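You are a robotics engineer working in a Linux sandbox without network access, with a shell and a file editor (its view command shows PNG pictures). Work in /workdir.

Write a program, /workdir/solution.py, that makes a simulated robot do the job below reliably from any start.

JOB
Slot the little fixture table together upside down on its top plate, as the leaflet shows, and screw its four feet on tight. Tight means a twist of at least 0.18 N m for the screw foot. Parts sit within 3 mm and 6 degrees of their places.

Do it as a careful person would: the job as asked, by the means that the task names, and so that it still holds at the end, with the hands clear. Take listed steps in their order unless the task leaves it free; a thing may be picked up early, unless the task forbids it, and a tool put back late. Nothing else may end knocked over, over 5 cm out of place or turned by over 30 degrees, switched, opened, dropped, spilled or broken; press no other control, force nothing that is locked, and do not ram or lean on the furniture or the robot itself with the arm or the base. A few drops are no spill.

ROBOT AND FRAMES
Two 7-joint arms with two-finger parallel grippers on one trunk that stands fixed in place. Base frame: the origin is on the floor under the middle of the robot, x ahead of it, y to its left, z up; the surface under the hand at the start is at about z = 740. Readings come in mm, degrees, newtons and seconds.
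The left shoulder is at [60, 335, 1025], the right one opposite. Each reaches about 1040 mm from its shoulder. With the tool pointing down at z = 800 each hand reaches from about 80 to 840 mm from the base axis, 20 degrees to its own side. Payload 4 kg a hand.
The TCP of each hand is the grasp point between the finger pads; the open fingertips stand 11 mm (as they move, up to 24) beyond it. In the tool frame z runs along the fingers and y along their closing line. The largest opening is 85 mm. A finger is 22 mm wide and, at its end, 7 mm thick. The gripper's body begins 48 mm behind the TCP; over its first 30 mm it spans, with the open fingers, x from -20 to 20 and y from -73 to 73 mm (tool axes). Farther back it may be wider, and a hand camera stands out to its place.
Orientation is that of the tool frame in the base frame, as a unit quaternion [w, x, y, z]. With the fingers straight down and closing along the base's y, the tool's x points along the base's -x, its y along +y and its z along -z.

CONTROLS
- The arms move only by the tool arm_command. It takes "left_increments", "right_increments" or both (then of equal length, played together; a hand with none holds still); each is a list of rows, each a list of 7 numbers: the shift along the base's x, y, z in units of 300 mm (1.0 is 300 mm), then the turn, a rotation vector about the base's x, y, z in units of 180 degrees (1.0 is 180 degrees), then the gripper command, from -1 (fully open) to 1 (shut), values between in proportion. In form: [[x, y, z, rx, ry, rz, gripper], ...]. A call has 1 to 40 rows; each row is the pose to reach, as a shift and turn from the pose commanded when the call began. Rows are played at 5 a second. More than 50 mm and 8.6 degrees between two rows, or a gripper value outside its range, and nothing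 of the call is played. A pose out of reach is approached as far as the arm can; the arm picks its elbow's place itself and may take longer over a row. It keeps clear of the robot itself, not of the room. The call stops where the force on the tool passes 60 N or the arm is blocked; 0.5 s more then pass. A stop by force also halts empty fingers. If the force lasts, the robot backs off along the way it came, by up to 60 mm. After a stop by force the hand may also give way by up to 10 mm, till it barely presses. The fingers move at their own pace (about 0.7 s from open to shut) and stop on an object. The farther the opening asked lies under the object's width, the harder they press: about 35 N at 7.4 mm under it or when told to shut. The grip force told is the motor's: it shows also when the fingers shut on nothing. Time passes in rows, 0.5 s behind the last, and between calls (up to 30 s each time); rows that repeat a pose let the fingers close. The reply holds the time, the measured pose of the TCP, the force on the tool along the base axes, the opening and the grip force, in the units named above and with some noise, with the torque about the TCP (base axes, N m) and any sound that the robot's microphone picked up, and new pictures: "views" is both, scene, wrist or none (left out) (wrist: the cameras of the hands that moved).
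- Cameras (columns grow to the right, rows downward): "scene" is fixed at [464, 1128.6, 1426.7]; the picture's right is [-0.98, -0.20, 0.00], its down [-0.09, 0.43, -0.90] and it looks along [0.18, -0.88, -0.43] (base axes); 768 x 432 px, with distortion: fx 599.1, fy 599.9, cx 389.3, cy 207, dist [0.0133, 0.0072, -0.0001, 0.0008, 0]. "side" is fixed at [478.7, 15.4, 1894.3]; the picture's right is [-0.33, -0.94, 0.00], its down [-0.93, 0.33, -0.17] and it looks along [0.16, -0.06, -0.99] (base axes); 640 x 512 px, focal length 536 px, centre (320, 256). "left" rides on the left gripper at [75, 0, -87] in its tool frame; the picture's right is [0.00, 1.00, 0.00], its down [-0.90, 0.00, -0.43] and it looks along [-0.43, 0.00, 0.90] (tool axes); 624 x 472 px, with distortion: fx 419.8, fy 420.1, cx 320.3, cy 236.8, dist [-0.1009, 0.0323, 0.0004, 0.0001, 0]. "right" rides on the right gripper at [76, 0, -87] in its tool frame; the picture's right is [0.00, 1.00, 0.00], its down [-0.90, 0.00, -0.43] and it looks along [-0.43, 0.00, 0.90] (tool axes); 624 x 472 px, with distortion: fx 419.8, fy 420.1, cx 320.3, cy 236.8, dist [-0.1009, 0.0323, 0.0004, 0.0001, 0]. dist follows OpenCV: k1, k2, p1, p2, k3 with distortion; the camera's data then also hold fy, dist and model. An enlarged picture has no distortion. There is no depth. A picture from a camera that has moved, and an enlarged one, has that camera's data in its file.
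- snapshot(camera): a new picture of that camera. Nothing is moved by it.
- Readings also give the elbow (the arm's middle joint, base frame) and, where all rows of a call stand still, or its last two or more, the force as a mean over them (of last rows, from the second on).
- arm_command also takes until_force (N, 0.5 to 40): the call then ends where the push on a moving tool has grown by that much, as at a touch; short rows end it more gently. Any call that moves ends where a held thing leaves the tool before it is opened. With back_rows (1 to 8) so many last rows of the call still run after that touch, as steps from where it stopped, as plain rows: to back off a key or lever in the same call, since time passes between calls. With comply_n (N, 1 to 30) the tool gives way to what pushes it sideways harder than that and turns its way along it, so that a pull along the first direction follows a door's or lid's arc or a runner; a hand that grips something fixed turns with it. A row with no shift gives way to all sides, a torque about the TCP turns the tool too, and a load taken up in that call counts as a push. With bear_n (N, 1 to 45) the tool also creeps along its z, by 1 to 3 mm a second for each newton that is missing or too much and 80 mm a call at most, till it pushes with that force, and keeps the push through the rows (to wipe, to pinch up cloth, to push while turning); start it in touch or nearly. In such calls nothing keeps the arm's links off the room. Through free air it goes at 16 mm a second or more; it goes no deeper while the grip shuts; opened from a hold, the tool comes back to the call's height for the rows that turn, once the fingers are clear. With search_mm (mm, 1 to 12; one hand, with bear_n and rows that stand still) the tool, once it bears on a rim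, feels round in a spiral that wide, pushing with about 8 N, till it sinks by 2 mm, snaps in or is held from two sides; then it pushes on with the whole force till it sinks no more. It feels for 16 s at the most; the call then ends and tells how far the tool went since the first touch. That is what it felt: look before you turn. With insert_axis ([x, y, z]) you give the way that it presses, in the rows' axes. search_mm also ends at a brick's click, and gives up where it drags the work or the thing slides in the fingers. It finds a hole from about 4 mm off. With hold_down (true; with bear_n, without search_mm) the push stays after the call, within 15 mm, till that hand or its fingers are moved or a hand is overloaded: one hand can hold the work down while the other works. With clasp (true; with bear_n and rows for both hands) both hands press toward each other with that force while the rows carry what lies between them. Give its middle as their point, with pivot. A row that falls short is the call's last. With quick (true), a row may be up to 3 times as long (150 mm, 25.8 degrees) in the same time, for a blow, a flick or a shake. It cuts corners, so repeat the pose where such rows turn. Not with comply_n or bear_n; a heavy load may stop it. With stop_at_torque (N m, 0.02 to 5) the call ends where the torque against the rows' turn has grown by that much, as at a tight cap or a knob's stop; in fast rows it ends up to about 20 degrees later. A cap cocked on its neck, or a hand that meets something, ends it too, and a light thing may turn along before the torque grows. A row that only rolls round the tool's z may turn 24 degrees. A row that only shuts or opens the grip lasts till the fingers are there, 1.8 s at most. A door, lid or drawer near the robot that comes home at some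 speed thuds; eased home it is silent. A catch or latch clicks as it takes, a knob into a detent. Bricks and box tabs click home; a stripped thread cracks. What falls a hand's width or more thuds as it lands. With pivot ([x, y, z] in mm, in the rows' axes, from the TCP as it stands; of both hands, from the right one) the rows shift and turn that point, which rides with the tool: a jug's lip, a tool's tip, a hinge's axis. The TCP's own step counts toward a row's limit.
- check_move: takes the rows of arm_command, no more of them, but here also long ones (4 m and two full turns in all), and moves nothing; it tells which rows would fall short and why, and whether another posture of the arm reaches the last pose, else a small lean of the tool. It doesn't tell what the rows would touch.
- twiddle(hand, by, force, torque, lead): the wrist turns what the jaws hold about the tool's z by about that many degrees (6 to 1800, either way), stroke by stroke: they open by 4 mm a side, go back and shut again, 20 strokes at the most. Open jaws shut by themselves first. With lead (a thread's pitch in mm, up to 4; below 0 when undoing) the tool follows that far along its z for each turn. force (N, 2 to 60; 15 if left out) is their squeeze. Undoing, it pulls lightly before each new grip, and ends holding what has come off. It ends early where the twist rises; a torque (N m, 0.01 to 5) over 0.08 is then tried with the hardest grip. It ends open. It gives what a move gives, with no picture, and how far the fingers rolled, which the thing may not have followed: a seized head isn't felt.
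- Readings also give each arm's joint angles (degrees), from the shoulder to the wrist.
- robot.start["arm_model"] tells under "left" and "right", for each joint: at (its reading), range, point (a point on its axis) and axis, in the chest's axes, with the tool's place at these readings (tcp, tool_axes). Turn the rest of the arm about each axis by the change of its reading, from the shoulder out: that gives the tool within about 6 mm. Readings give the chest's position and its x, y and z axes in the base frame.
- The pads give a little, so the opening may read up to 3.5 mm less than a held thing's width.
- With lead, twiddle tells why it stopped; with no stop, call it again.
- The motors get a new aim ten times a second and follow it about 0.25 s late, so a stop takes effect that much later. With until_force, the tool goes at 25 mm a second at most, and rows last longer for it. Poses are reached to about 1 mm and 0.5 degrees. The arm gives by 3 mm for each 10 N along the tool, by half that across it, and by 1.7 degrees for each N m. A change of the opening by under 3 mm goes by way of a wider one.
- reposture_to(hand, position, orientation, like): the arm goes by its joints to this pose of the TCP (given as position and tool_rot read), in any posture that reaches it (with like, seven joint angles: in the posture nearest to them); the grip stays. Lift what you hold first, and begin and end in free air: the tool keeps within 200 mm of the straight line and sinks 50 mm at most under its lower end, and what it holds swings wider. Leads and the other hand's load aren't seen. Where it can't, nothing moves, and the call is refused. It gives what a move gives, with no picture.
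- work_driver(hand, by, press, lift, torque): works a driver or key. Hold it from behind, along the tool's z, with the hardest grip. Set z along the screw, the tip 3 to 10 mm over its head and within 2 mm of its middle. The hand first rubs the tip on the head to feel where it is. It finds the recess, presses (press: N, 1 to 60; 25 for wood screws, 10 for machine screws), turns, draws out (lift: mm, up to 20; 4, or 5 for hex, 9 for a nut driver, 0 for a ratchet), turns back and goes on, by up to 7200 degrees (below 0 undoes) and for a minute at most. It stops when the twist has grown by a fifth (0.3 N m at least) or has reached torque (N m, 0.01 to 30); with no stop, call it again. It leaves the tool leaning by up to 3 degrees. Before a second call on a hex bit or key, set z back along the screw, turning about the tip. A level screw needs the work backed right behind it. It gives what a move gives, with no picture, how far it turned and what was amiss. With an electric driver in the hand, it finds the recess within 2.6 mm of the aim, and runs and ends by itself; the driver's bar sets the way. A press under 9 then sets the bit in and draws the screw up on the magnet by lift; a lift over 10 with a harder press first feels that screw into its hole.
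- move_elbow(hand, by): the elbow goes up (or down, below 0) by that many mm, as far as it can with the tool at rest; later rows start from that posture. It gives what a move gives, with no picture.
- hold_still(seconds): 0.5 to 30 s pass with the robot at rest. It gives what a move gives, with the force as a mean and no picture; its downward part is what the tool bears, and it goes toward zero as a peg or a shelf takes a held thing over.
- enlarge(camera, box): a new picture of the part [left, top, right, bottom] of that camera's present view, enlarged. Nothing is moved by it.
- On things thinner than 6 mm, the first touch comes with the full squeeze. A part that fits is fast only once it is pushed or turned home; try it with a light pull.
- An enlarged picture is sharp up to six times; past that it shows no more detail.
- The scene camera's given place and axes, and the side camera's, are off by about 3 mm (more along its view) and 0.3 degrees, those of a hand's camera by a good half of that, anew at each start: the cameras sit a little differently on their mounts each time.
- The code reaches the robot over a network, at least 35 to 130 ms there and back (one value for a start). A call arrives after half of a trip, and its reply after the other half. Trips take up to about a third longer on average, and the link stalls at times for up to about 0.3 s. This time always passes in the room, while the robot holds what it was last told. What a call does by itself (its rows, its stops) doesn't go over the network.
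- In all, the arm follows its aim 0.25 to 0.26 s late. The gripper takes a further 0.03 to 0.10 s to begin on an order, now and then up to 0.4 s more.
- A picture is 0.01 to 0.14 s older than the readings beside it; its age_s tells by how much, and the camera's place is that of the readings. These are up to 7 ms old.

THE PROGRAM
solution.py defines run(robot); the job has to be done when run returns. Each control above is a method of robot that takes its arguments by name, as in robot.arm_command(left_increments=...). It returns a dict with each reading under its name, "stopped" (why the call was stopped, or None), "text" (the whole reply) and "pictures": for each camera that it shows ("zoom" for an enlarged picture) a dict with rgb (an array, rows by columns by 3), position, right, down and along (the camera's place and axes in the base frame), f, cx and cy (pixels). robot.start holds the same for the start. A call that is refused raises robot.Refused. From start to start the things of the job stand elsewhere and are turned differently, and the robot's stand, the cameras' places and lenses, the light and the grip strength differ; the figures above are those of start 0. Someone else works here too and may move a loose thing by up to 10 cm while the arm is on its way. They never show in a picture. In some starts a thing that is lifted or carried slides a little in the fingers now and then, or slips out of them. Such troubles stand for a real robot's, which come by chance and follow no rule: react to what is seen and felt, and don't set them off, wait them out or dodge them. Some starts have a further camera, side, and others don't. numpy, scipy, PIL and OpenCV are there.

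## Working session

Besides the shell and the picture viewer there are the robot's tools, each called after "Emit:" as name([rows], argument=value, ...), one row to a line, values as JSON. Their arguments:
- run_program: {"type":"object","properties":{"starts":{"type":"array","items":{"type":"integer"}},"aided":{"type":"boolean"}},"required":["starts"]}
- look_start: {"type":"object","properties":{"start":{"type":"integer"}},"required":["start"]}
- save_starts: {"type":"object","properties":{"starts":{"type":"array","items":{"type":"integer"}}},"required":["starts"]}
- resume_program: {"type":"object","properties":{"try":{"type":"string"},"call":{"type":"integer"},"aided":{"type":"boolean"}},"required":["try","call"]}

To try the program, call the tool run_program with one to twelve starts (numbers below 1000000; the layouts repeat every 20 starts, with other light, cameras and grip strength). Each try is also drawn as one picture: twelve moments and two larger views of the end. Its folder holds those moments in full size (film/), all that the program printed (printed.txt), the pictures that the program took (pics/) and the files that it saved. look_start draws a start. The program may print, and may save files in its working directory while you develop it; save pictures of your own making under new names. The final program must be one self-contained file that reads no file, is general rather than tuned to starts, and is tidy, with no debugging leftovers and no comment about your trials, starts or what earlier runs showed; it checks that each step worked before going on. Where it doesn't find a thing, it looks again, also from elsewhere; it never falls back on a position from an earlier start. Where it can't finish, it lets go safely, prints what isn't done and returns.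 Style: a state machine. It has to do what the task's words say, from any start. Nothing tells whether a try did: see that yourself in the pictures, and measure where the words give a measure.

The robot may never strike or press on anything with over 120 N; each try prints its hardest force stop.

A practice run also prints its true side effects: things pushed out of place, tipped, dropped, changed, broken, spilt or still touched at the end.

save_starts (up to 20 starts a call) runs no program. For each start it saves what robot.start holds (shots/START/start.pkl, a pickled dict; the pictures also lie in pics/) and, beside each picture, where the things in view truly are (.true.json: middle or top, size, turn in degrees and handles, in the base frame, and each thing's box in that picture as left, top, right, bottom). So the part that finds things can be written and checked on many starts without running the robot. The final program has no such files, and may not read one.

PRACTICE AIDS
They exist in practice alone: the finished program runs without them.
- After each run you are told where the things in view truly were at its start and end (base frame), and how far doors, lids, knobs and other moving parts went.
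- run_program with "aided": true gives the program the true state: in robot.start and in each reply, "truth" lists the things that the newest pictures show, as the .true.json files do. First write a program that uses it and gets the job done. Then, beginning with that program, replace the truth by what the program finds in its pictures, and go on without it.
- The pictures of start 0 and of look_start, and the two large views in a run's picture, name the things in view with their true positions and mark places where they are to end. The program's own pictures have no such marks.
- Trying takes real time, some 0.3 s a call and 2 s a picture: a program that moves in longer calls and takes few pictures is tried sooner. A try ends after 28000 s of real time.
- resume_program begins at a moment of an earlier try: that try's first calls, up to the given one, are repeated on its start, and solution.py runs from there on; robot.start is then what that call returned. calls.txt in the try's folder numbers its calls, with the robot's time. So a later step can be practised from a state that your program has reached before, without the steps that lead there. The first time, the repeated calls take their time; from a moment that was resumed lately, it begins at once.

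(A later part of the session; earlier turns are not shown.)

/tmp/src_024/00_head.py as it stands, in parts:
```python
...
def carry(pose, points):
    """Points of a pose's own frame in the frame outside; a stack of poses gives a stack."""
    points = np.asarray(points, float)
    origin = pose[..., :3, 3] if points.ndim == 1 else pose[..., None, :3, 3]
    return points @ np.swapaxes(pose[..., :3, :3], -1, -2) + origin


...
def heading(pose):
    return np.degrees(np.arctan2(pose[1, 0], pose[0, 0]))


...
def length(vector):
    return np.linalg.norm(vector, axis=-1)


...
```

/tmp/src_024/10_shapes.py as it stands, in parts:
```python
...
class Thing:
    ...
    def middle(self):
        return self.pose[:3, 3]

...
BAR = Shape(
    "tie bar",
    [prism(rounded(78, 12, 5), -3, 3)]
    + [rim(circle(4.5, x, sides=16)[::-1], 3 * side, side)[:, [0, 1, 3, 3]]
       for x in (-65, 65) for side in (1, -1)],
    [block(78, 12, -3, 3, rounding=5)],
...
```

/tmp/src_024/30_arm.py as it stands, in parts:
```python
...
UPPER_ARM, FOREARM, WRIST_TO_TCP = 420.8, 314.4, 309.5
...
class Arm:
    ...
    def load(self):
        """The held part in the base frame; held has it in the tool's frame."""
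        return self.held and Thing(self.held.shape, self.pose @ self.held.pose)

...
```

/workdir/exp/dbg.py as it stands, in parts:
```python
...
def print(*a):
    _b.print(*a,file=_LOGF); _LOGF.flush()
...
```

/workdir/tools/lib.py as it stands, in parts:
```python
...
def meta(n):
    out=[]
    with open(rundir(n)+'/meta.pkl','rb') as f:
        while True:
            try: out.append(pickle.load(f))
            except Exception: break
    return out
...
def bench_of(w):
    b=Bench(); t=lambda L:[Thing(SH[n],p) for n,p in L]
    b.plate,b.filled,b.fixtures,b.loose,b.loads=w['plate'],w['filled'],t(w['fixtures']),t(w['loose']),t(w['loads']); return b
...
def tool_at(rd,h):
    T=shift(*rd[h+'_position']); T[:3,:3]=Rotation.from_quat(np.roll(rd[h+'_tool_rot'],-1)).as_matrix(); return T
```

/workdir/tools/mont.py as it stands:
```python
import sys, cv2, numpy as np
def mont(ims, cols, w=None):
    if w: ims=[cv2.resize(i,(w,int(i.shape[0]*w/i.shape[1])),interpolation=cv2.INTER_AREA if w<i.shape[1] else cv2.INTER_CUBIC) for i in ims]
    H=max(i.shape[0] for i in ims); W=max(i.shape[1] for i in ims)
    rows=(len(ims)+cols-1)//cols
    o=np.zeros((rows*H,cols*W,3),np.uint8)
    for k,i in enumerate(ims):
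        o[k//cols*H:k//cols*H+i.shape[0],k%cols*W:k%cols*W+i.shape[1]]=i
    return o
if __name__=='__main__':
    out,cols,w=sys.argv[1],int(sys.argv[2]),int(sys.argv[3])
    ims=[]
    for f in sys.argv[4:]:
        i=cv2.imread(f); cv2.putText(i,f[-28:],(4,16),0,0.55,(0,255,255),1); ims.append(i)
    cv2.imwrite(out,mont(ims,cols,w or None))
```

```bash
cd /workdir && cat exp/cover.py exp/drops.py tools/cover tools/dropview tools/e.py; cat exp/dbg.py
```

```text
"cover.py a b step: which drops have a plan"
import sys; _a=sys.argv; __name__='x'; exec(open('/workdir/exp/drops.py').read())
D=pickle.load(open('/tmp/drops.pkl','rb'))
def job_of(i):
    d=D[i]; j=Job.__new__(Job); j.arms=arms_of(d['s']); j.bench=B=bench_of(d); B.inland=pickle.load(open(W+'worlds/%d.pkl'%d['s'],'rb'))['ground'].astype(float); j.home=B.plate; j.pulls=9; j.seat=d['k']
    part=Thing(SEATS[d['k']].shape,d['pose']); B.loose.append(part); return j,part
if len(_a)>1:
  for i in eval(_a[1]):
    j,part=job_of(i); j.count_fallen_into_place(); t=time.time()
    if part not in j.bench.loose: print(i,part.shape.name.split()[0],'seated'); continue
    P=Planner(j.arms,j.bench,part,[j.bench.plate@SEATS[j.seat].pose],j.keep_out(),False)
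    if np.isinf(P.picking).all():
        r='NOGRASP'
        if hasattr(P,'drag') and P.drag(): r='drag'
    else:
        T=P.transfer(P.picking); r='NOWAY' if T is None else 'rest' if T.rest is not None else 'meet' if T.meeting is not None else 'direct'
    l=inverse(j.bench.plate)@part.pose
    print(i,part.shape.name.split()[0],r,'table' if (abs(l[:2,3])<[100,150]).all() else 'else',l[:3,3].round(),part.pose[2,:3].round(2),'%.1fs'%(time.time()-t),flush=True)
"drops.py N: random drops in my own block model -> /tmp/drops.pkl"
exec(open('/workdir/tools/lib.py').read())
import mujoco
def arms_of(s):
    st=pickle.load(open(W+'shots/%d/start.pkl'%s,'rb')); rob=types.SimpleNamespace(start=st,snapshot=lambda camera:st); return Rig(rob).arms
def body(t,free=False):
    q=np.roll(Rotation.from_matrix(t.pose[:3,:3]).as_quat(),1); f=lambda v:' '.join('%.6f'%x for x in v); g=''
    for b in t.shape.blocks:
        g+='<geom type="%s" pos="%s" size="%s"/>'%(('cylinder',f(b[:3]/1e3),f(b[[3,5]]/1e3)) if b[6]==b[3] else ('box',f(b[:3]/1e3),f(b[3:6]/1e3)))
    return '<body pos="%s" quat="%s">%s%s</body>'%(f(t.middle/1e3),f(q),'<freejoint/>'*free,g)
def drop(part,things,vel):
    m=mujoco.MjModel.from_xml_string('<mujoco><option timestep="0.001" cone="elliptic"/><default><geom density="6000" friction="0.45 0.005 0.0004" condim="6" solref="0.004 1"/></default><worldbody>%s</worldbody></mujoco>'%(body(part,True)+''.join(map(body,things))))
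    d=mujoco.MjData(m); d.qvel[:]=vel; mujoco.mj_step(m,d,1200)
    T=shift(*d.qpos[:3]*1e3); T[:3,:3]=Rotation.from_quat(np.roll(d.qpos[3:],-1)).as_matrix(); return T
if __name__=='__main__':
  rng=np.random.default_rng(0); out=[]
  for i in range(int(sys.argv[1])):
    s=i%20; w=pickle.load(open(W+'worlds/%d.pkl'%s,'rb')); B=bench_of(w); arms=arms_of(s); front=B.plate[0,3]-220; B.plate=building_site(arms,B.plate)
    k=rng.choice(19,p=np.array([3]*4+[1.2]*5+[2]*4+[1.5]*2+[2]*4)/37); B.filled=frozenset(range(k)); d=lambda p:length(p.middle-B.plate[:3,3])
    for n in range(k+1): part=min([p for p in B.loose if p.shape is SEATS[n].shape],key=lambda p:d(p)+rng.normal()*25); B.loose.remove(part)
    room=Thing(Shape('c',[],[block(100,150,-6,110)]),B.plate); B.loose=[p for p in B.loose if clearance(p.shape.skin(),p.pose,[room])[0]>10]
    goal=raised(min(turns_of(part.shape,B.plate@SEATS[k].pose),key=lambda g:length(step_between(part.pose,g)[3:])),HANDLING[part.shape].entry+HOVER)
    a=raised(part.pose,rng.uniform(20,50)); t=np.clip(rng.uniform(-.4,1.15),0,1); st=step_between(a,goal)
    pose=nudged(nudged(a,st*t),rng.normal(size=6)*[3,3,0,5,5,5])
    while clearance(part.shape.skin(4.),pose,B.obstacles())[0]<(15 if 0<t<1 else 1): pose=raised(pose,3)
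    T=drop(Thing(part.shape,pose),B.obstacles(),np.r_[unit(st[:3])*.12*(0<t<1),rng.normal(size=3)*.5])
    if T[0,3]>front: out.append(dict(s=s,k=k,t=t,pose=T,plate=B.plate,filled=B.filled,fixtures=w['fixtures'],loose=[(p.shape.name,p.pose) for p in B.loose],loads=[]))
  pickle.dump(out,open('/tmp/drops.pkl','wb')); print(len(out))
#!/bin/bash
cd /workdir; export OMP_NUM_THREADS=1 OPENBLAS_NUM_THREADS=1
python3 exp/cover.py "list($1)[::2]" > /tmp/c1 & python3 exp/cover.py "list($1)[1::2]" > /tmp/c2; wait; sort -n /tmp/c1 /tmp/c2 > /tmp/cover; awk '{print $2,$3}' /tmp/cover | sort | uniq -c | awk '{printf "%s %s %s; ",$2,$3,$1}'
#!/usr/bin/env python3
import sys; ids=list(map(int,sys.argv[1:])); sys.argv=sys.argv[:1]; exec(open('/workdir/exp/cover.py').read())
ims=[]
for i in ids:
    j,part=job_of(i); long=part.pose[:3,0] if part.shape not in(LEG,FOOT) else X; az=np.degrees(np.arctan2(long[1],long[0]))
    C=inverse(shift(*part.middle)@turn(Z,wrapped(az,180)+20)@turn(Y,-50)); sc=100/(length(part.shape.high)*.6+50); im=np.full((210,210,3),(90,140,190),np.uint8); pts=[];col=[]
    for t in j.bench.things():
        p=carry(t.pose,t.shape.skin(2.)); p=p[length(p-part.middle)<260]; pts.append(p); col.append(np.outer(np.clip((p[:,2]-725)/75,.2,1),(0,0,255) if t is part else (255,255,255) if t.shape.colours!=(GREEN,) else (0,255,0)))
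    q=carry(C,np.concatenate(pts)); col=np.concatenate(col); o=np.argsort(q[:,2]); u=(105-q[o,:2]*sc).astype(int); ok=((u>=0)&(u<208)).all(1); u=u[ok]; c=col[o][ok]
    U=(u[:,None]+[[0,0],[0,1],[1,0],[1,1],[2,1],[1,2]]).reshape(-1,2); im[U[:,0],U[:,1]]=np.repeat(c,6,0); cv2.putText(im,str(i),(4,18),0,.6,(0,255,255),2); ims.append(im)
show(ims,6)
import re,sys
def sub(f,a,b,n=1):
    p='/workdir/'+('src/'+f if '/' not in f else f); import glob; p=glob.glob(p+'*')[0]; s=open(p).read()
    assert s.count(a)>=1,(f,a)
    assert n==0 or s.count(a)==n,(f,a,s.count(a))
    open(p,'w').write(s.replace(a,b))
def between(f,a,z,b):
    "replace from a up to (not including) z"
    import glob; p=glob.glob('/workdir/src/'+f+'*')[0]; s=open(p).read()
    assert s.count(a)==1,(f,a,s.count(a)); i=s.index(a); j=s.index(z,i+1) if z else len(s)
    open(p,'w').write(s[:i]+b+s[j:])


# ================= development only
import pickle as _pickle, time as _time, builtins as _b, traceback as _tb, os as _os, resource as _res
np.set_printoptions(suppress=True, precision=1, linewidth=200)
_T0=_time.time(); _LOGF=open('log.txt','w'); _N=[2]; _META=open('meta.pkl','wb'); _J=[None]; _TRUTH=[None]
def print(*a):
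    _b.print(*a,file=_LOGF); _LOGF.flush()
def pp(T):
    t=angle_between(T[:3,2],Z)
    return '[%.1f %.1f %.1f y%.0f'%(*T[:3,3],heading(T))+(' t%.0f>%.0f]'%(t,np.degrees(np.arctan2(T[1,2],T[0,2]))) if t>.5 else ']')
def _dump(*a): _pickle.dump(a,_META); _META.flush()
def _wrap(owner,name):
    def deco(f):
        old=getattr(owner,name)
        def new(*a,**k): return f(old,*a,**k)
        new.__name__=name; setattr(owner,name,new)
    return deco
@_wrap(Rig,'call')
def _(old,self,control,**a):
    _N[0]+=1; s=old(self,control,**a); r=self.readings
    h=a.get('hand') or ('left' if 'left_increments' in a else 'right')
    extra=[l[:260].replace("; the commanded pose now lies on the row's line, as far along as the tool got",'').replace('the force on the tool changed by as much as was asked','touch').replace('; the commanded pose is now the measured one','') for l in r['text'].split('\n') if not l.startswith(('left_','right_','chest','t:','truth')) and 'joints allow' not in l]
    if control=='move_elbow': extra=[]
    o={k:(len(v) if 'incr' in k else v) for k,v in a.items() if k not in('hand','position','orientation','like','insert_axis')}
    A=self.arms[h=='right']
    print('   #%d'%_N[0],h[0],'t%.0f'%r['t'],' '.join('%s=%s'%('n' if 'incr' in k else k[:6],v) for k,v in o.items()),np.array(r[h+'_position']),'F',np.rint(r[h+'_force']).astype(int),'Tz',r[h+'_torque'][2],'w',r[h+'_grip_width'],'J',np.rint(r[h+'_joint angles']).astype(int),'s%d'%A.swivel,*extra)
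    _dump('call',_N[0],{k:v for k,v in r.items() if k not in('pictures','text')})
    return s
@_wrap(Mover,'clear_way')
def _(old,self,arm,goal,o):
    r=old(arm,goal,o)
    if r is None: print('  WARN no way',arm.name,pp(arm.aim),pp(goal))
    return r
@_wrap(Mover,'unwind')
def _(old,self,arm):
    if _N[0]>40: print('  WARN unwind',arm.name,arm.joints.round())
    old(self,arm)
@_wrap(Arm,'picture')
def _(old,self,*a,**k):
    _N[0]+=1; p=old(self,*a,**k)
    if p is None: return p
    p.n=_N[0]
    cv2.imwrite('p%d.jpg'%p.n,p.rgb[:,:,::-1],[cv2.IMWRITE_JPEG_QUALITY,96,cv2.IMWRITE_JPEG_SAMPLING_FACTOR,0x111111])
    _dump('pic',p.n,dict(arm=self.name,f=p.focal,cx=p.centre[0]+.5,cy=p.centre[1]+.5,pose=p.pose,wood=self.wood,hands=[(a.width,a.pose) for a in (self,self.other)],world=_world(),truth=_TRUTH[0]))
    print('   #%d'%p.n,self.name[0],'picture')
    return p
def _world():
    j=_J[0]; b=j.bench; t=lambda L:[(x.shape.name,x.pose) for x in L]
    return dict(plate=b.plate,filled=b.filled,fixtures=t(b.fixtures),loose=t(b.loose),loads=t([a.load for a in j.arms if a.held]))
def _state(name):
    @_wrap(Job,name)
    def _(old,self):
        _J[0]=self
        print('STATE',name,'#%d'%_N[0],'seat',self.seat,'t%.0f real%.0f cpu%.0f mem%d'%(self.rig.readings['t'],_time.time()-_T0,_time.process_time(),_res.getrusage(0).ru_maxrss/1000))
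        _dump('state',_N[0],dict(name=name,world=_world(),ground=self.bench.inland.astype(np.float16) if name=='choose' else None,home=self.home,slack=self.slack_foot,arms=[(a.mount,a.wood,a.opening,a.aim) for a in self.arms],spot=self.trouble_spot))
        if _stop(self,name): raise SystemExit
        r=old(self)
        if name=='survey':
            for t in self.bench.things(): print('  thing',t.shape.name,pp(t.pose))
        if name in('choose','deliver') and self.transfer and r.__name__ in('fetch','set_down','hand_over'):
            t=self.transfer; P=self.planner.part
            print('  PLAN',P.shape.name,pp(P.pose),t.arm.name,'grasp',pp(t.grasp.pose),'c%.1f'%t.grasp.cost,'rest '+pp(t.rest) if t.rest is not None else 'MEET '+pp(t.meeting) if t.meeting is not None else 'seat')
        return r
for _n in 'survey choose deliver draw_near push_back fetch hand_over set_down slot_in release start_thread tighten recover lay_down finish'.split(): _state(_n)
_S=[]
_fit=fit
def fit(*a,**k):
    r=_fit(*a,**k); _S.append(r); return r
def _sup(): return ' '.join('%.2f'%s for _,s in _S[-6:])
@_wrap(Bench,'follow_table')
def _(old,self,*a,**k):
    _S.clear(); p=self.plate; r=old(self,*a,**k); print('  table',r,_sup(),pp(self.plate) if r else '',step_between(p,self.plate)[[0,1,5]] if p is not None else ''); return r
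@_wrap(Bench,'follow_part')
def _(old,self,part,*a,**k):
    _S.clear(); p=part.pose; r=old(self,part,*a,**k); print('  part',part.shape.name,r,_sup(),step_between(p,part.pose)); return r
@_wrap(Bench,'is_seated')
def _(old,self,n,*a,**k):
    _S.clear(); r=old(self,n,*a,**k); print('  seated',n,r,_sup(),step_between(self.plate@SEATS[n].pose,_S[-1][0]) if _S else ''); return r
@_wrap(Job,'measure_hold')
def _(old,self,arm,*a,**k):
    _S.clear(); p=arm.held.pose
    try: old(self,arm,*a,**k)
    finally: print('  hold',_sup(),step_between(p,arm.held.pose))
@_wrap(Job,'align_cameras')
def _(old,self,*a,**k):
    m=[x.mount for x in self.arms]; r=old(self,*a,**k); print('  mounts',*[np.round(step_between(p,x.mount),2).tolist() for p,x in zip(m,self.arms)],pp(self.bench.plate)); return r
def _stop(job,name): return False
def _prepare(job): pass
def run(robot):
    class Spy:
        def __getattr__(s,n): return getattr(robot,n)
        def check_move(s,**k):
            r=robot.check_move(**k); _N[0]+=1
            if 'short' in r['text']: print('  WARN check',r['text'].split('\n')[0][-200:].split('(',1)[-1][:90])
            return r
        def enlarge(s,**k):
            r=robot.enlarge(**k); _TRUTH[0]=r.get('truth'); return r
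    j=None
    try:
        j=Job(Spy()); _J[0]=j; _prepare(j); j.run()
    except SystemExit: pass
    except Exception: print(_tb.format_exc()); _b.print(_tb.format_exc()[-600:])
    _b.print('filled',len(j.bench.filled),'setbacks',j.setbacks,'t',j.rig.readings['t'],'real %.0f cpu %.0f'%(_time.time()-_T0,_time.process_time()))
_search=search; _po=polished; _C=[]
def polished(shape,pose,score,pictures,others):
    p,s=_po(shape,pose,score,pictures,others); _C.append([p,score,s]); return p,s
_op=opacity
def opacity(t,*a):
    r=_op(t,*a)
    for c in _C:
        if c[0] is t.pose: c.append(r)
    return r
def search(shape,pictures,others,*a,**k):
    _C.clear(); L=_search(shape,pictures,others,*a,**k); f=lambda c:'%.2f>%.2f*%.2f'%(c[1],c[2],c[3]*steadiness(Thing(shape,c[0]),others))
    print('  SEARCH',shape.name,*['%s %s'%(pp(p.pose),f(min(_C,key=lambda c:length(c[0][:3,3]-p.middle)))) for p in L],'| next',*['(%d %d %s)'%(*c[0][:2,3],f(c)) for c in _C if all(length(c[0][:3,3]-p.middle)>15 for p in L)]); return L
MOST_SETBACKS=8
```

```bash
cd /workdir && cat tools/lib.py && cat > /tmp/a.py <<'E'
exec(open('/workdir/tools/lib.py').read())
import glob
for s in range(20):
    st=pickle.load(open(W+'shots/%d/start.pkl'%s,'rb'))
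    w=pickle.load(open(W+'worlds/%d.pkl'%s,'rb')); B=bench_of(w)
    print(s,st['chest position'],st['arm_model']['left']['point'][1],[ (p.middle.round().tolist(),round(heading(p.pose))) for p in B.loose if p.shape is BAR])
for d in sorted(glob.glob(W+'runs/02[24]*')):
    try:
        f=open(d+'/meta.pkl','rb')
    except Exception: continue
    while True:
        k=pickle.load(f)
        if k[0]=='call': print(d[-12:],k[2]['chest position']); break
E
python3 /tmp/a.py; cat exp/mock.py
```

```text
import pickle,sys,os,glob,json,time,types
W='/workdir/'
for f in sorted(glob.glob(W+'src/*.py')): exec(compile(open(f).read(),f,'exec'))
np.set_printoptions(suppress=True, precision=2, linewidth=200)
sys.path.insert(0,W+'tools')
from mont import mont
SH={s.name:s for s in (LONG_RIB,CROSS_RIB,LEG,BAR,FOOT,LONG_RACK,CROSS_RACK,LEAFLET)}
def rundir(n): return glob.glob(W+'runs/%03d_*'%n)[0] if isinstance(n,int) else W+'runs/%03d_start%d'%n if isinstance(n,tuple) else n
def meta(n):
    out=[]
    with open(rundir(n)+'/meta.pkl','rb') as f:
        while True:
            try: out.append(pickle.load(f))
            except Exception: break
    return out
def pp(T): return '[%.1f %.1f %.1f y%.1f z%s]'%(*T[:3,3],heading(T),np.round(T[:3,2],2).tolist())
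def drawn(pic,things,others=(),scale=1,colour=(0,0,255)):
    im=cv2.resize(pic.rgb[:,:,::-1],None,fx=scale,fy=scale,interpolation=cv2.INTER_CUBIC)
    for t in things:
        e=pic.edges_shown(t,[o for o in [*things,*others] if o is not t])
        for u in pic.project(carry(t.pose,e[:,0])): cv2.circle(im,tuple(np.rint((u+.5)*scale-.5).astype(int)),0 if scale==1 else 1,colour,-1)
    return im
def show(ims,cols=2,w=None): cv2.imwrite(W+'v/a.png',mont(ims,cols,w))
def bench_of(w):
    b=Bench(); t=lambda L:[Thing(SH[n],p) for n,p in L]
    b.plate,b.filled,b.fixtures,b.loose,b.loads=w['plate'],w['filled'],t(w['fixtures']),t(w['loose']),t(w['loads']); return b
def pics(n,only=None):
    "pictures; mount and wood are those of the last picture loaded of each arm"
    out={}; arms={s:types.SimpleNamespace(name=s,mount=None,wood=WOOD_RGB) for s in ('left','right')}
    arms['left'].other,arms['right'].other=arms['right'],arms['left']
    for kind,k,d in meta(n):
        if kind=='pic' and (only is None or k in only):
            a=arms[d['arm']]; (a.width,a.pose),(w,p)=d['hands']; a.other.hand=Thing(hand_shape(w),p); a.mount=inverse(a.pose)@d['pose']; a.wood=d.get('wood',WOOD_RGB)
            d['rgb']=cv2.imread(rundir(n)+'/p%d.jpg'%k)[:,:,::-1].copy()
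            p=out[k]=Picture(d,a); p.n=k; p.truth=d.get('truth')
            if 'world' in d: p.bench=bench_of(d['world'])
    return out
PAL=np.array([[80,0,80],[90,140,190],[60,160,40],[0,0,220],[0,0,0],[130,130,130],[255,255,255],[180,255,255]],np.uint8)
def truth(start): return json.load(open(W+'shots/%d/pics/000_scene.true.json'%(start%20)))['things']
def fake_arms(run):
    "arms good for planning"
    rd=next(d for k,n,d in meta(run) if k=='call'); rig=types.SimpleNamespace(readings=rd); arms=[]
    for name,side in (('left',1),('right',-1)):
        a=Arm.__new__(Arm); a.rig,a.name,a.side=rig,name,side; a.shoulder=np.array([60,335.*side,1025])+np.array(rd['chest position'])-[0,0,1025]; a.held=None; arms.append(a)
    rig.arms=tuple(arms); return rig.arms
def tool_at(rd,h):
    T=shift(*rd[h+'_position']); T[:3,:3]=Rotation.from_quat(np.roll(rd[h+'_tool_rot'],-1)).as_matrix(); return T
0 [-0.1, 0.0, 1024.9] [60.5, 335.4, 0.0] [([773.0, -385.0, 762.0], 90), ([827.0, -385.0, 762.0], 90)]
1 [-0.2, -0.2, 1024.9] [58.5, 335.2, 0.0] [([773.0, -235.0, 762.0], 90), ([827.0, -235.0, 762.0], 90)]
2 [-0.0, 0.2, 1024.8] [59.3, 335.3, 0.0] [([750.0, -324.0, 762.0], 89), ([804.0, -326.0, 762.0], 89)]
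3 [0.0, 0.0, 1024.7] [58.9, 335.3, 0.0] [([773.0, -185.0, 762.0], 90), ([827.0, -186.0, 762.0], 90)]
4 [-0.0, 0.0, 1024.7] [59.4, 335.3, 0.0] [([753.0, -302.0, 762.0], 97), ([807.0, -295.0, 762.0], 97)]
5 [0.0, 0.2, 1024.9] [59.1, 335.3, 0.0] [([768.0, -202.0, 762.0], 90), ([822.0, -202.0, 762.0], 90)]
6 [0.0, 0.1, 1024.8] [55.7, 333.2, 0.0] [([823.0, -185.0, 762.0], 90), ([877.0, -186.0, 762.0], 90)]
7 [0.0, -0.0, 1024.8] [59.3, 335.3, 0.0] [([815.0, -371.0, 762.0], 90), ([869.0, -370.0, 762.0], 90)]
8 [-0.1, 0.2, 1024.8] [59.8, 335.4, 0.0] [([773.0, -336.0, 762.0], 90), ([827.0, -336.0, 762.0], 90)]
9 [0.1, -0.0, 1024.8] [57.5, 334.8, 0.0] [([773.0, -285.0, 762.0], 90), ([827.0, -286.0, 762.0], 90)]
10 [-0.0, -0.0, 1024.8] [60.4, 335.4, 0.0] [([779.0, -342.0, 762.0], 89), ([833.0, -343.0, 762.0], 89)]
11 [-0.0, -0.0, 1024.8] [59.3, 335.3, 0.0] [([782.0, -347.0, 762.0], 87), ([836.0, -349.0, 762.0], 86)]
12 [0.0, 0.0, 1024.8] [60.7, 335.3, 0.0] [([749.0, -355.0, 762.0], 88), ([803.0, -356.0, 762.0], 88)]
13 [-0.1, 0.0, 1024.8] [58.4, 335.1, 0.0] [([771.0, -239.0, 762.0], 90), ([824.0, -238.0, 762.0], 90)]
14 [0.1, -0.0, 1024.8] [60.3, 335.4, 0.0] [([773.0, -386.0, 762.0], 90), ([827.0, -386.0, 762.0], 90)]
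15 [0.0, -0.0, 1024.9] [56.7, 334.3, 0.0] [([746.0, -314.0, 762.0], 93), ([800.0, -312.0, 762.0], 93)]
16 [0.1, -0.0, 1024.5] [57.4, 334.7, 0.0] [([773.0, -236.0, 762.0], 90), ([827.0, -236.0, 762.0], 90)]
17 [0.0, -0.0, 1024.8] [59.2, 335.3, 0.0] [([779.0, -196.0, 762.0], 90), ([833.0, -196.0, 762.0], 90)]
18 [0.1, -0.1, 1024.9] [60.2, 335.4, 0.0] [([773.0, -285.0, 762.0], 90), ([827.0, -286.0, 762.0], 90)]
19 [0.0, -0.1, 1024.6] [61.6, 335.1, 0.0] [([781.0, -337.0, 762.0], 90), ([835.0, -337.0, 762.0], 90)]
/022_start14 [0.1, -0.0, 1024.8]
/022_start15 [0.0, -0.0, 1024.9]
/022_start16 [0.1, -0.0, 1024.5]
/022_start18 [0.1, -0.1, 1024.9]
s/022_start2 [-0.0, 0.2, 1024.8]
/022_start25 [-0.0, 0.1, 1025.0]
s/022_start4 [-0.0, 0.0, 1024.7]
/022_start51 [-0.1, -0.0, 1024.8]
s/022_start8 [-0.1, 0.2, 1024.8]
/024_start22 [-0.1, 0.1, 1024.7]
/024_start24 [0.1, -0.1, 1024.9]
/024_start27 [0.0, 0.0, 1024.6]
/024_start29 [-0.0, 0.1, 1024.8]
/024_start34 [0.1, 0.0, 1024.8]
/024_start38 [-0.0, 0.1, 1024.8]
/024_start41 [0.2, -0.0, 1024.7]
/024_start46 [-0.0, -0.0, 1024.7]
"logic test: mock.py RUN START (world from that run's first choose)"
exec(open('/workdir/tools/lib.py').read())
r,s=map(int,sys.argv[1:3])
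if r==19:
    P=list(pics((19,s)).values()); arms=[P[0].arm,P[-1].arm]
    for a in arms: a.wood=wood_colour([p for p in P if p.arm is a])
    B=Bench(); B.plate=calibrate(arms,find_board(PLATE,P,[])[0],P,[]); B.take_stock(P)
elif r==0:
    d=pickle.load(open(W+'worlds/%d.pkl'%s,'rb')); B=bench_of(d); B.inland=d['ground']*(100. if d['ground'].dtype==bool else 1.)
else:
    d=[m[2] for m in meta((r,s)) if m[0]=='state' and m[2]['name']=='choose' and m[1]>=int((sys.argv+[0])[3])][0]; B=bench_of(d['world']); B.inland=d['ground']*(100. if d['ground'].dtype==bool else 1.)
os.makedirs('/tmp/mock%d'%s,exist_ok=True); os.chdir('/tmp/mock%d'%s)
class Robot:
    class Refused(Exception): pass
    def __init__(self):
        self.start=pickle.load(open(W+'shots/%d/start.pkl'%(s%20),'rb')); self.r=dict(self.start); self.strokes=0
        self.M={n:{k:np.array(v) for k,v in m.items()} for n,m in self.start['arm_model'].items() if n in('left','right')}; self.q={n:m['at'] for n,m in self.M.items()}
    def snapshot(self,camera): return self.start
    def fk(self,n,q):
        m=self.M[n]; T=shift(*self.start['chest position']); ax=[];pt=[]
        for a,p,d in zip(m['axis'],m['point'],q-m['at']):
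            ax.append(T[:3,:3]@a); pt.append(T[:3,:3]@p+T[:3,3]); R=turn(a,d); R[:3,3]=p-R[:3,:3]@p; T=T@R
        E=shift(*m['tcp']); E[:3,:3]=m['tool_axes'].T; T=T@E; ax=np.array(ax); pt=np.array(pt)
        return T,np.c_[np.radians(np.cross(ax,T[:3,3]-pt)),ax].T,pt
    def body(self,n,q):
        T,_,p=self.fk(n,q); return np.r_[np.linspace(p[1],p[3],14),np.linspace(p[3],p[5],14),np.linspace(p[5],carry(T,[0,0,-110]),9)]
    def put(self,n,q):
        T,_,p=self.fk(n,q); self.q[n]=q; self.r[n+'_position']=T[:3,3].tolist(); self.r[n+'_tool_rot']=np.roll(Rotation.from_matrix(T[:3,:3]).as_quat(),1).tolist()
        self.r[n+'_joint angles']=q.tolist(); self.r[n+'_elbow']=p[3].tolist()
    def ik(self,n,q0,G):
        q=q0; lo,hi=self.M[n]['range'].T; w=np.array([.3,.3,.3,1,1,1])
        for _ in range(12):
            T,J,_p=self.fk(n,q); e=step_between(T,G)*w; J=J*w[:,None]
            if length(e)<.02: break
            for _ in range(2):
                d=J.T@np.linalg.solve(J@J.T+1e-3*np.eye(6),e); J=J*~((q>=hi)&(d>0)|(q<=lo)&(d<0))
            q=np.clip(q+d*min(1,15/max(abs(d).max(),1e-9)),lo,hi)
        o='left' if n=='right' else 'right'
        if length(self.body(n,q)[:,None]-self.body(o,self.q[o])).min()<86: return q0,'other arm'
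        return q,'limit' if length(e)>1 else ''
    def run_rows(self,n,rows):
        q=self.q[n]; T0=T=self.fk(n,q)[0]; why=''
        for row in rows:
            N=nudged(T0,np.array(row[:6])*ROW_UNITS); d=step_between(T,N); T=N
            if length(d[:3])>50 or length(d[3:])>(24 if length(np.cross(unit(d[3:]),T[:3,2]))<.02 else 8.6): raise self.Refused('row too long %s'%d)
            q,w=self.ik(n,q,T); why=why or w
        return q,T,why
    def check_move(self,**k):
        (n,rows),=k.items(); q,T,why=self.run_rows(n.split('_')[0],rows); return dict(text='fall short %s %s'%(why,q.round()) if why else 'ok')
    def reposture_to(self,hand,like,**k):
        self.r=dict(self.r,stopped=None,text='',t=self.r['t']+3); self.put(hand,np.array(like)); return self.r
    def move_elbow(self,hand,by):
        self.r=dict(self.r,stopped=None,text='',t=self.r['t']+2); A=_J[0].arms[hand=='right']; G=A.pose
        for _ in range(80):
            if abs(A.swivel)<15: break
            q=self.q[hand]; nul=np.linalg.svd(self.fk(hand,q)[1])[2][-1]*4
            q,why=self.ik(hand,np.clip(max(q+nul,q-nul,key=lambda x:self.fk(hand,x)[2][3,2]),*self.M[hand]['range'].T),G)
            if why: break
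            self.put(hand,q)
        return self.r
    def arm_command(self,until_force=None,stop_at_torque=None,**k):
        self.r=dict(self.r,stopped=None,text='')
        for n in ('left','right'):
            rows=k.get(n+'_increments')
            if not rows: continue
            A=_J[0].arms[n=='right']; q,T,why=self.run_rows(n,rows)
            if why: self.r['text']='out of reach '+why
            if q[5]<5<=self.q[n][5]: self.r['text']+='WARN flip'
            if until_force in (3,4,5,8) and not (until_force==8 and not A.held): q=self.ik(n,q,raised(T,{3:8,4:3,5:8,8:6}[until_force]))[0]; self.r['stopped']='touch'
            if stop_at_torque==.12:
                self.strokes+=1
                if self.strokes%2==0: self.r['stopped']='torque'; self.r[n+'_torque']=[0,0,.3]
            self.put(n,q); w=(1-rows[-1][6])/2*85; j=_J[0]
            self.r[n+'_grip_width']=round(w,1) if w>0 else A.grasp.width if A.held else 34 if j.slack_foot is not None else (j.transfer.second if A.other.held else j.transfer.grasp).width
        self.r['t']+=.2*len(k.get('left_increments') or k.get('right_increments'))+.6
        return self.r
def survey(self):
    if self.home is None:
        self.mover.sweep(); self.bench.__dict__.update(B.__dict__); self.home=B.plate; self.align_cameras()
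    self.view_is_stale=False
    return self.choose
Job.survey=survey
Arm.picture=lambda *a:None
calibrate=lambda arms,plate,*a:plate
def ft(self,p,o=(),g=()):
    if len(g): self.plate=g[0]@shift(10)
    return True
Bench.follow_table=ft; Bench.follow_part=Bench.is_seated=lambda *a:True; Job.measure_hold=lambda *a:None
exec(open(W+'exp/dbg.py').read())
MOST_SETBACKS=4
run(Robot())
```

```bash
cd /workdir && cat > /tmp/a.py <<'E'
exec(open('/workdir/tools/lib.py').read())
from scipy.optimize import least_squares
for s in (46,27,41,34):
    R=[d for k,n,d in meta((24,s)) if k=='call']
    for h,side in (('left',1),('right',-1)):
        E=np.array([r[h+'_elbow'] for r in R]); Wr=np.array([carry(tool_at(r,h),-WRIST_TO_TCP*Z) for r in R]); J4=np.array([r[h+'_joint angles'][3] for r in R])
        f=least_squares(lambda p:length(E-p[:3])-p[3],[60,335*side,1025,420])
        st=length(Wr-[60,335*side,1025]); o=np.argsort(-st)[:400:60]
        print(s,h,f.x,f.fun.std().round(2),st[o].round(1),J4[o].round(0))
E
python3 /tmp/a.py; grep -n "PLAN tie" -A12 runs/024_start46/log.txt | cut -c1-210 | sed -n 14,40p;  grep -n "PLAN tie" -A12 runs/021_start7/log.txt | cut -c1-210 | sed -n 14,30p
```

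```text
46 left [  60.72  330.34 1025.03  420.26] 1.61 [721.3 695.8 677.4 607.5 570.2 535.2 513. ] [22. 38. 47. 69. 79. 87. 92.]
46 right [  59.96 -329.91 1025.18  420.29] 1.52 [722.2 699.1 680.6 647.6 575.9 539.5 476.7] [23. 37. 46. 59. 78. 86. 99.]
27 left [  60.12  330.93 1024.16  421.44] 1.36 [723.7 659.2 598.  568.9 540.8 508.  475.8] [ 24.  54.  73.  80.  85.  92. 100.]
27 right [  59.78 -329.66 1025.37  420.46] 1.57 [721.7 660.5 648.4 630.7 594.8 548.9 488.6] [23. 52. 56. 62. 74. 85. 97.]
41 left [  61.7   329.61 1027.58  417.94] 1.54 [707.  678.  657.4 620.8 604.  603.4 575.6] [33. 47. 54. 66. 71. 70. 77.]
41 right [  59.12 -329.56 1023.82  421.98] 1.5 [724.8 702.8 693.8 679.  635.5 602.4 590.7] [20. 36. 39. 45. 62. 72. 74.]
34 left [  61.4   330.1  1025.94  419.21] 1.53 [727.6 682.5 644.1 597.3 589.7 587.6 551.1] [20. 43. 57. 71. 74. 75. 84.]
34 right [  59.06 -329.05 1023.04  422.81] 1.69 [719.7 635.  603.5 576.  553.6 537.1 502.7] [24. 60. 72. 76. 83. 86. 95.]
--
817:  PLAN tie bar [876.4 -185.1 762.0 y90] right grasp [0.0 8.2 22.5 y-180 t160>-90] c5.0 seat
818-STATE fetch #711 seat 14 t911 real1388 cpu257 mem563
819-   #713 l t914 n=7 [475.4 352.7 980.1] F [ 0 -2  1] Tz 0.01 w 85.3 J [-37  21 -22 100 -18  62  11] s9
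820-   #715 l t916 n=7 [399.3 499.1 999.8] F [0 0 1] Tz -0.03 w 85.3 J [-40  14 -16 100   4  67  22] s5
821-   #716 r t918 by=300 [599.9 -10.5 904.1] F [0 1 0] Tz 0.0 w 32.7 J [ 44  51  14  55   5  75 -35] s-9
822-   #718 r t920 n=9 [ 753.7 -115.5  894.7] F [0 1 0] Tz 0.01 w 32.7 J [ 29  57  22  47 -10  65 -71] s-17
823-   #720 r t922 n=9 [ 849.3 -184.5  838.3] F [0 0 1] Tz 0.01 w 32.7 J [ 18  68  23  33 -20  61 -95] s-20
824-   #721 r picture
825-  part tie bar True 0.92 0.92 [ 0.5  0.   0.   0.  -0.  -0.1]
826-   #722 r t926 until_=4 n=15 [ 870.5 -184.6  781.2] F [0 0 0] Tz 0.0 w 32.7 J [ 16  77  24  23 -21  62 -98] s-19 stopped in row 15 (right hand): touch
827-   #723 r t927 n=2 [ 869.4 -184.8  782.5] F [0 1 0] Tz -0.01 w 32.7 J [ 16  76  23  24 -21  62 -97] s-20
828-   #724 r t929 n=2 [ 874.5 -183.5  791.7] F [3 1 7] Tz 0.03 w 7.9 J [ 16  76  23  24 -21  61 -97] s-20
829-   #725 r t931 n=2 [ 876.1 -184.   792.6] F [1 0 0] Tz 0.01 w 32.9 J [ 16  75  23  25 -21  60 -97] s-20
--
1072:  PLAN tie bar [869.5 -370.4 762.0 y90] right grasp [0.0 6.6 23.0 y-180 t164>-90] c4.0 seat
1073-STATE fetch #676 seat 14 t1314 real1365 cpu182 mem348
1074-   #677 r t1320 n=15 [ 846.3 -368.9  839.5] F [-1 -1  0] Tz -0.01 w 33.0 J [ -9  70 -26  30  25  67 -93] -93
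1075-   #678 r picture
1076-  part tie bar True 0.93 0.93 [-0.4  0.6  0.   0.  -0.  -0.2]
1077-   #679 r t1324 until_=4 n=15 [ 866.7 -369.3  780.3] F [ 0 -1  0] Tz 0.0 w 33.0 J [ -7  78 -24  20  24  67 -91] -92 stopped in row 15 (right hand): touch
1078-   #680 r t1325 n=2 [ 866.8 -369.5  781.3] F [1 0 0] Tz 0.0 w 33.0 J [ -7  78 -24  20  24  67 -91] -92
1079-   #681 r t1326 n=2 [ 866.7 -369.5  781.3] F [-1  0  1] Tz -0.04 w 24.5 J [ -7  78 -24  20  24  67 -91] -92
1080-   #682 r t1328 n=5 [ 866.  -369.9  826.2] F [ 0  0 -2] Tz 0.05 w 24.5 J [ -6  76 -24  16  24  73 -90] -91
1081-STATE deliver #682 seat 14 t1328 real1372 cpu182 mem348
1082-STATE slot_in #682 seat 14 t1328 real1372 cpu182 mem348
1083-   #683 l t1332 n=18 [ 401.   499.8 1003. ] F [0 0 0] Tz 0.0 w 85.2 J [-68  21 -55  99  18  70   7] 4
1084-   #684 r t1337 n=22 [604.1  23.2 887.1] F [ 1  1 -2] Tz 0.02 w 24.5 J [  7  55 -46  66  28  59 -56] -46
```

```bash
cd /workdir && tools/dropview 15 21 87 88 105 177 186 213 230 258 14 51 56 73 84 117 168 210 275 176 182 85 104 128 150 292 6 54 93 95 127 130 144 215 218 246 && grep NOGRASP /tmp/cover
```

```text
6 screw NOGRASP table [63. 73. 39.] [ 0.44 -0.17 -0.88] 0.9s
14 long NOGRASP else [ 55. 198.  -4.] [ 0. -1.  0.] 0.0s
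15 cross NOGRASP else [ -15. -186.    2.] [ 0.03 -0.98 -0.17] 0.1s
21 cross NOGRASP else [   5. -162.   -0.] [-0.   -0.98  0.2 ] 0.1s
51 long NOGRASP else [ 54. 229.  28.] [0. 1. 0.] 0.0s
54 screw NOGRASP table [-65.  71.  17.] [0.1 1.  0. ] 1.0s
56 long NOGRASP else [ 74. 151.  14.] [-0.   -0.69  0.72] 0.1s
73 long NOGRASP else [ 63. 193.  -4.] [-0.  1.  0.] 0.0s
84 long NOGRASP table [  4. 107.  20.] [0.01 0.63 0.77] 0.1s
85 tie NOGRASP else [  -3. -168.   -3.] [0. 0. 1.] 2.0s
87 cross NOGRASP table [  -0. -121.   36.] [-0. -0.  1.] 0.0s
88 cross NOGRASP else [  -9. -174.    4.] [ 0.   -0.9  -0.43] 0.1s
93 screw NOGRASP table [20. 24.  9.] [ 0. -0. -1.] 4.3s
95 screw NOGRASP else [110.  78.   7.] [-0.23 -0.08 -0.97] 0.7s
104 tie NOGRASP else [  40. -178.   -3.] [0. 0. 1.] 1.2s
105 cross NOGRASP else [  19. -154.   11.] [-0.   -0.41  0.91] 0.1s
117 long NOGRASP else [ 39. 187.   1.] [ 0.    0.95 -0.3 ] 0.0s
127 screw NOGRASP table [-19.  23.  10.] [-0.  0.  1.] 5.0s
128 tie NOGRASP else [   8. -178.    5.] [-0.   -0.73  0.69] 2.6s
130 screw NOGRASP table [ 13. -19.  16.] [-0.    0.58 -0.82] 3.3s
144 screw NOGRASP table [17. 45.  9.] [ 0.  0. -1.] 4.5s
150 tie NOGRASP else [  47. -174.   -3.] [-0.  0.  1.] 1.1s
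168 long NOGRASP else [105.  16.   1.] [-0.02  0.99 -0.16] 0.0s
176 stub NOGRASP else [ -56. -181.   14.] [0.52 0.86 0.  ] 0.7s
177 cross NOGRASP else [   3. -203.   26.] [-0. -1. -0.] 0.0s
182 stub NOGRASP table [ 26. -51.  26.] [-0.95 -0.    0.3 ] 0.3s
186 cross NOGRASP else [  40. -156.   10.] [-0.   -0.57  0.82] 0.2s
210 long NOGRASP table [ 15. 131.  24.] [0.04 0.55 0.83] 0.1s
213 cross NOGRASP else [ -15. -170.   -4.] [-0. -1. -0.] 0.1s
215 screw NOGRASP table [-67.  44.  17.] [ 0.82  0.57 -0.  ] 1.0s
218 screw NOGRASP table [ 71. -64.  17.] [-0.99  0.13 -0.  ] 1.2s
230 cross NOGRASP table [-0. 21. 36.] [-0. -0.  1.] 0.0s
246 screw NOGRASP table [ 28. -19.  17.] [-0.99  0.13 -0.  ] 1.5s
257 tie NOGRASP else [  61. -182.    9.] [-0.11  0.24 -0.97] 0.0s
258 cross NOGRASP else [  -1. -165.   10.] [-0.02  0.7   0.71] 0.2s
259 screw NOGRASP table [63. 79. 40.] [-0.49  0.31  0.81] 1.1s
260 screw NOGRASP table [34. 64. 17.] [-0.94 -0.35 -0.  ] 1.4s
275 long NOGRASP table [61.  3.  2.] [-0. -1. -0.] 0.1s
292 tie NOGRASP else [ 101. -235.    9.] [ 0. -0.  1.] 0.3s
```

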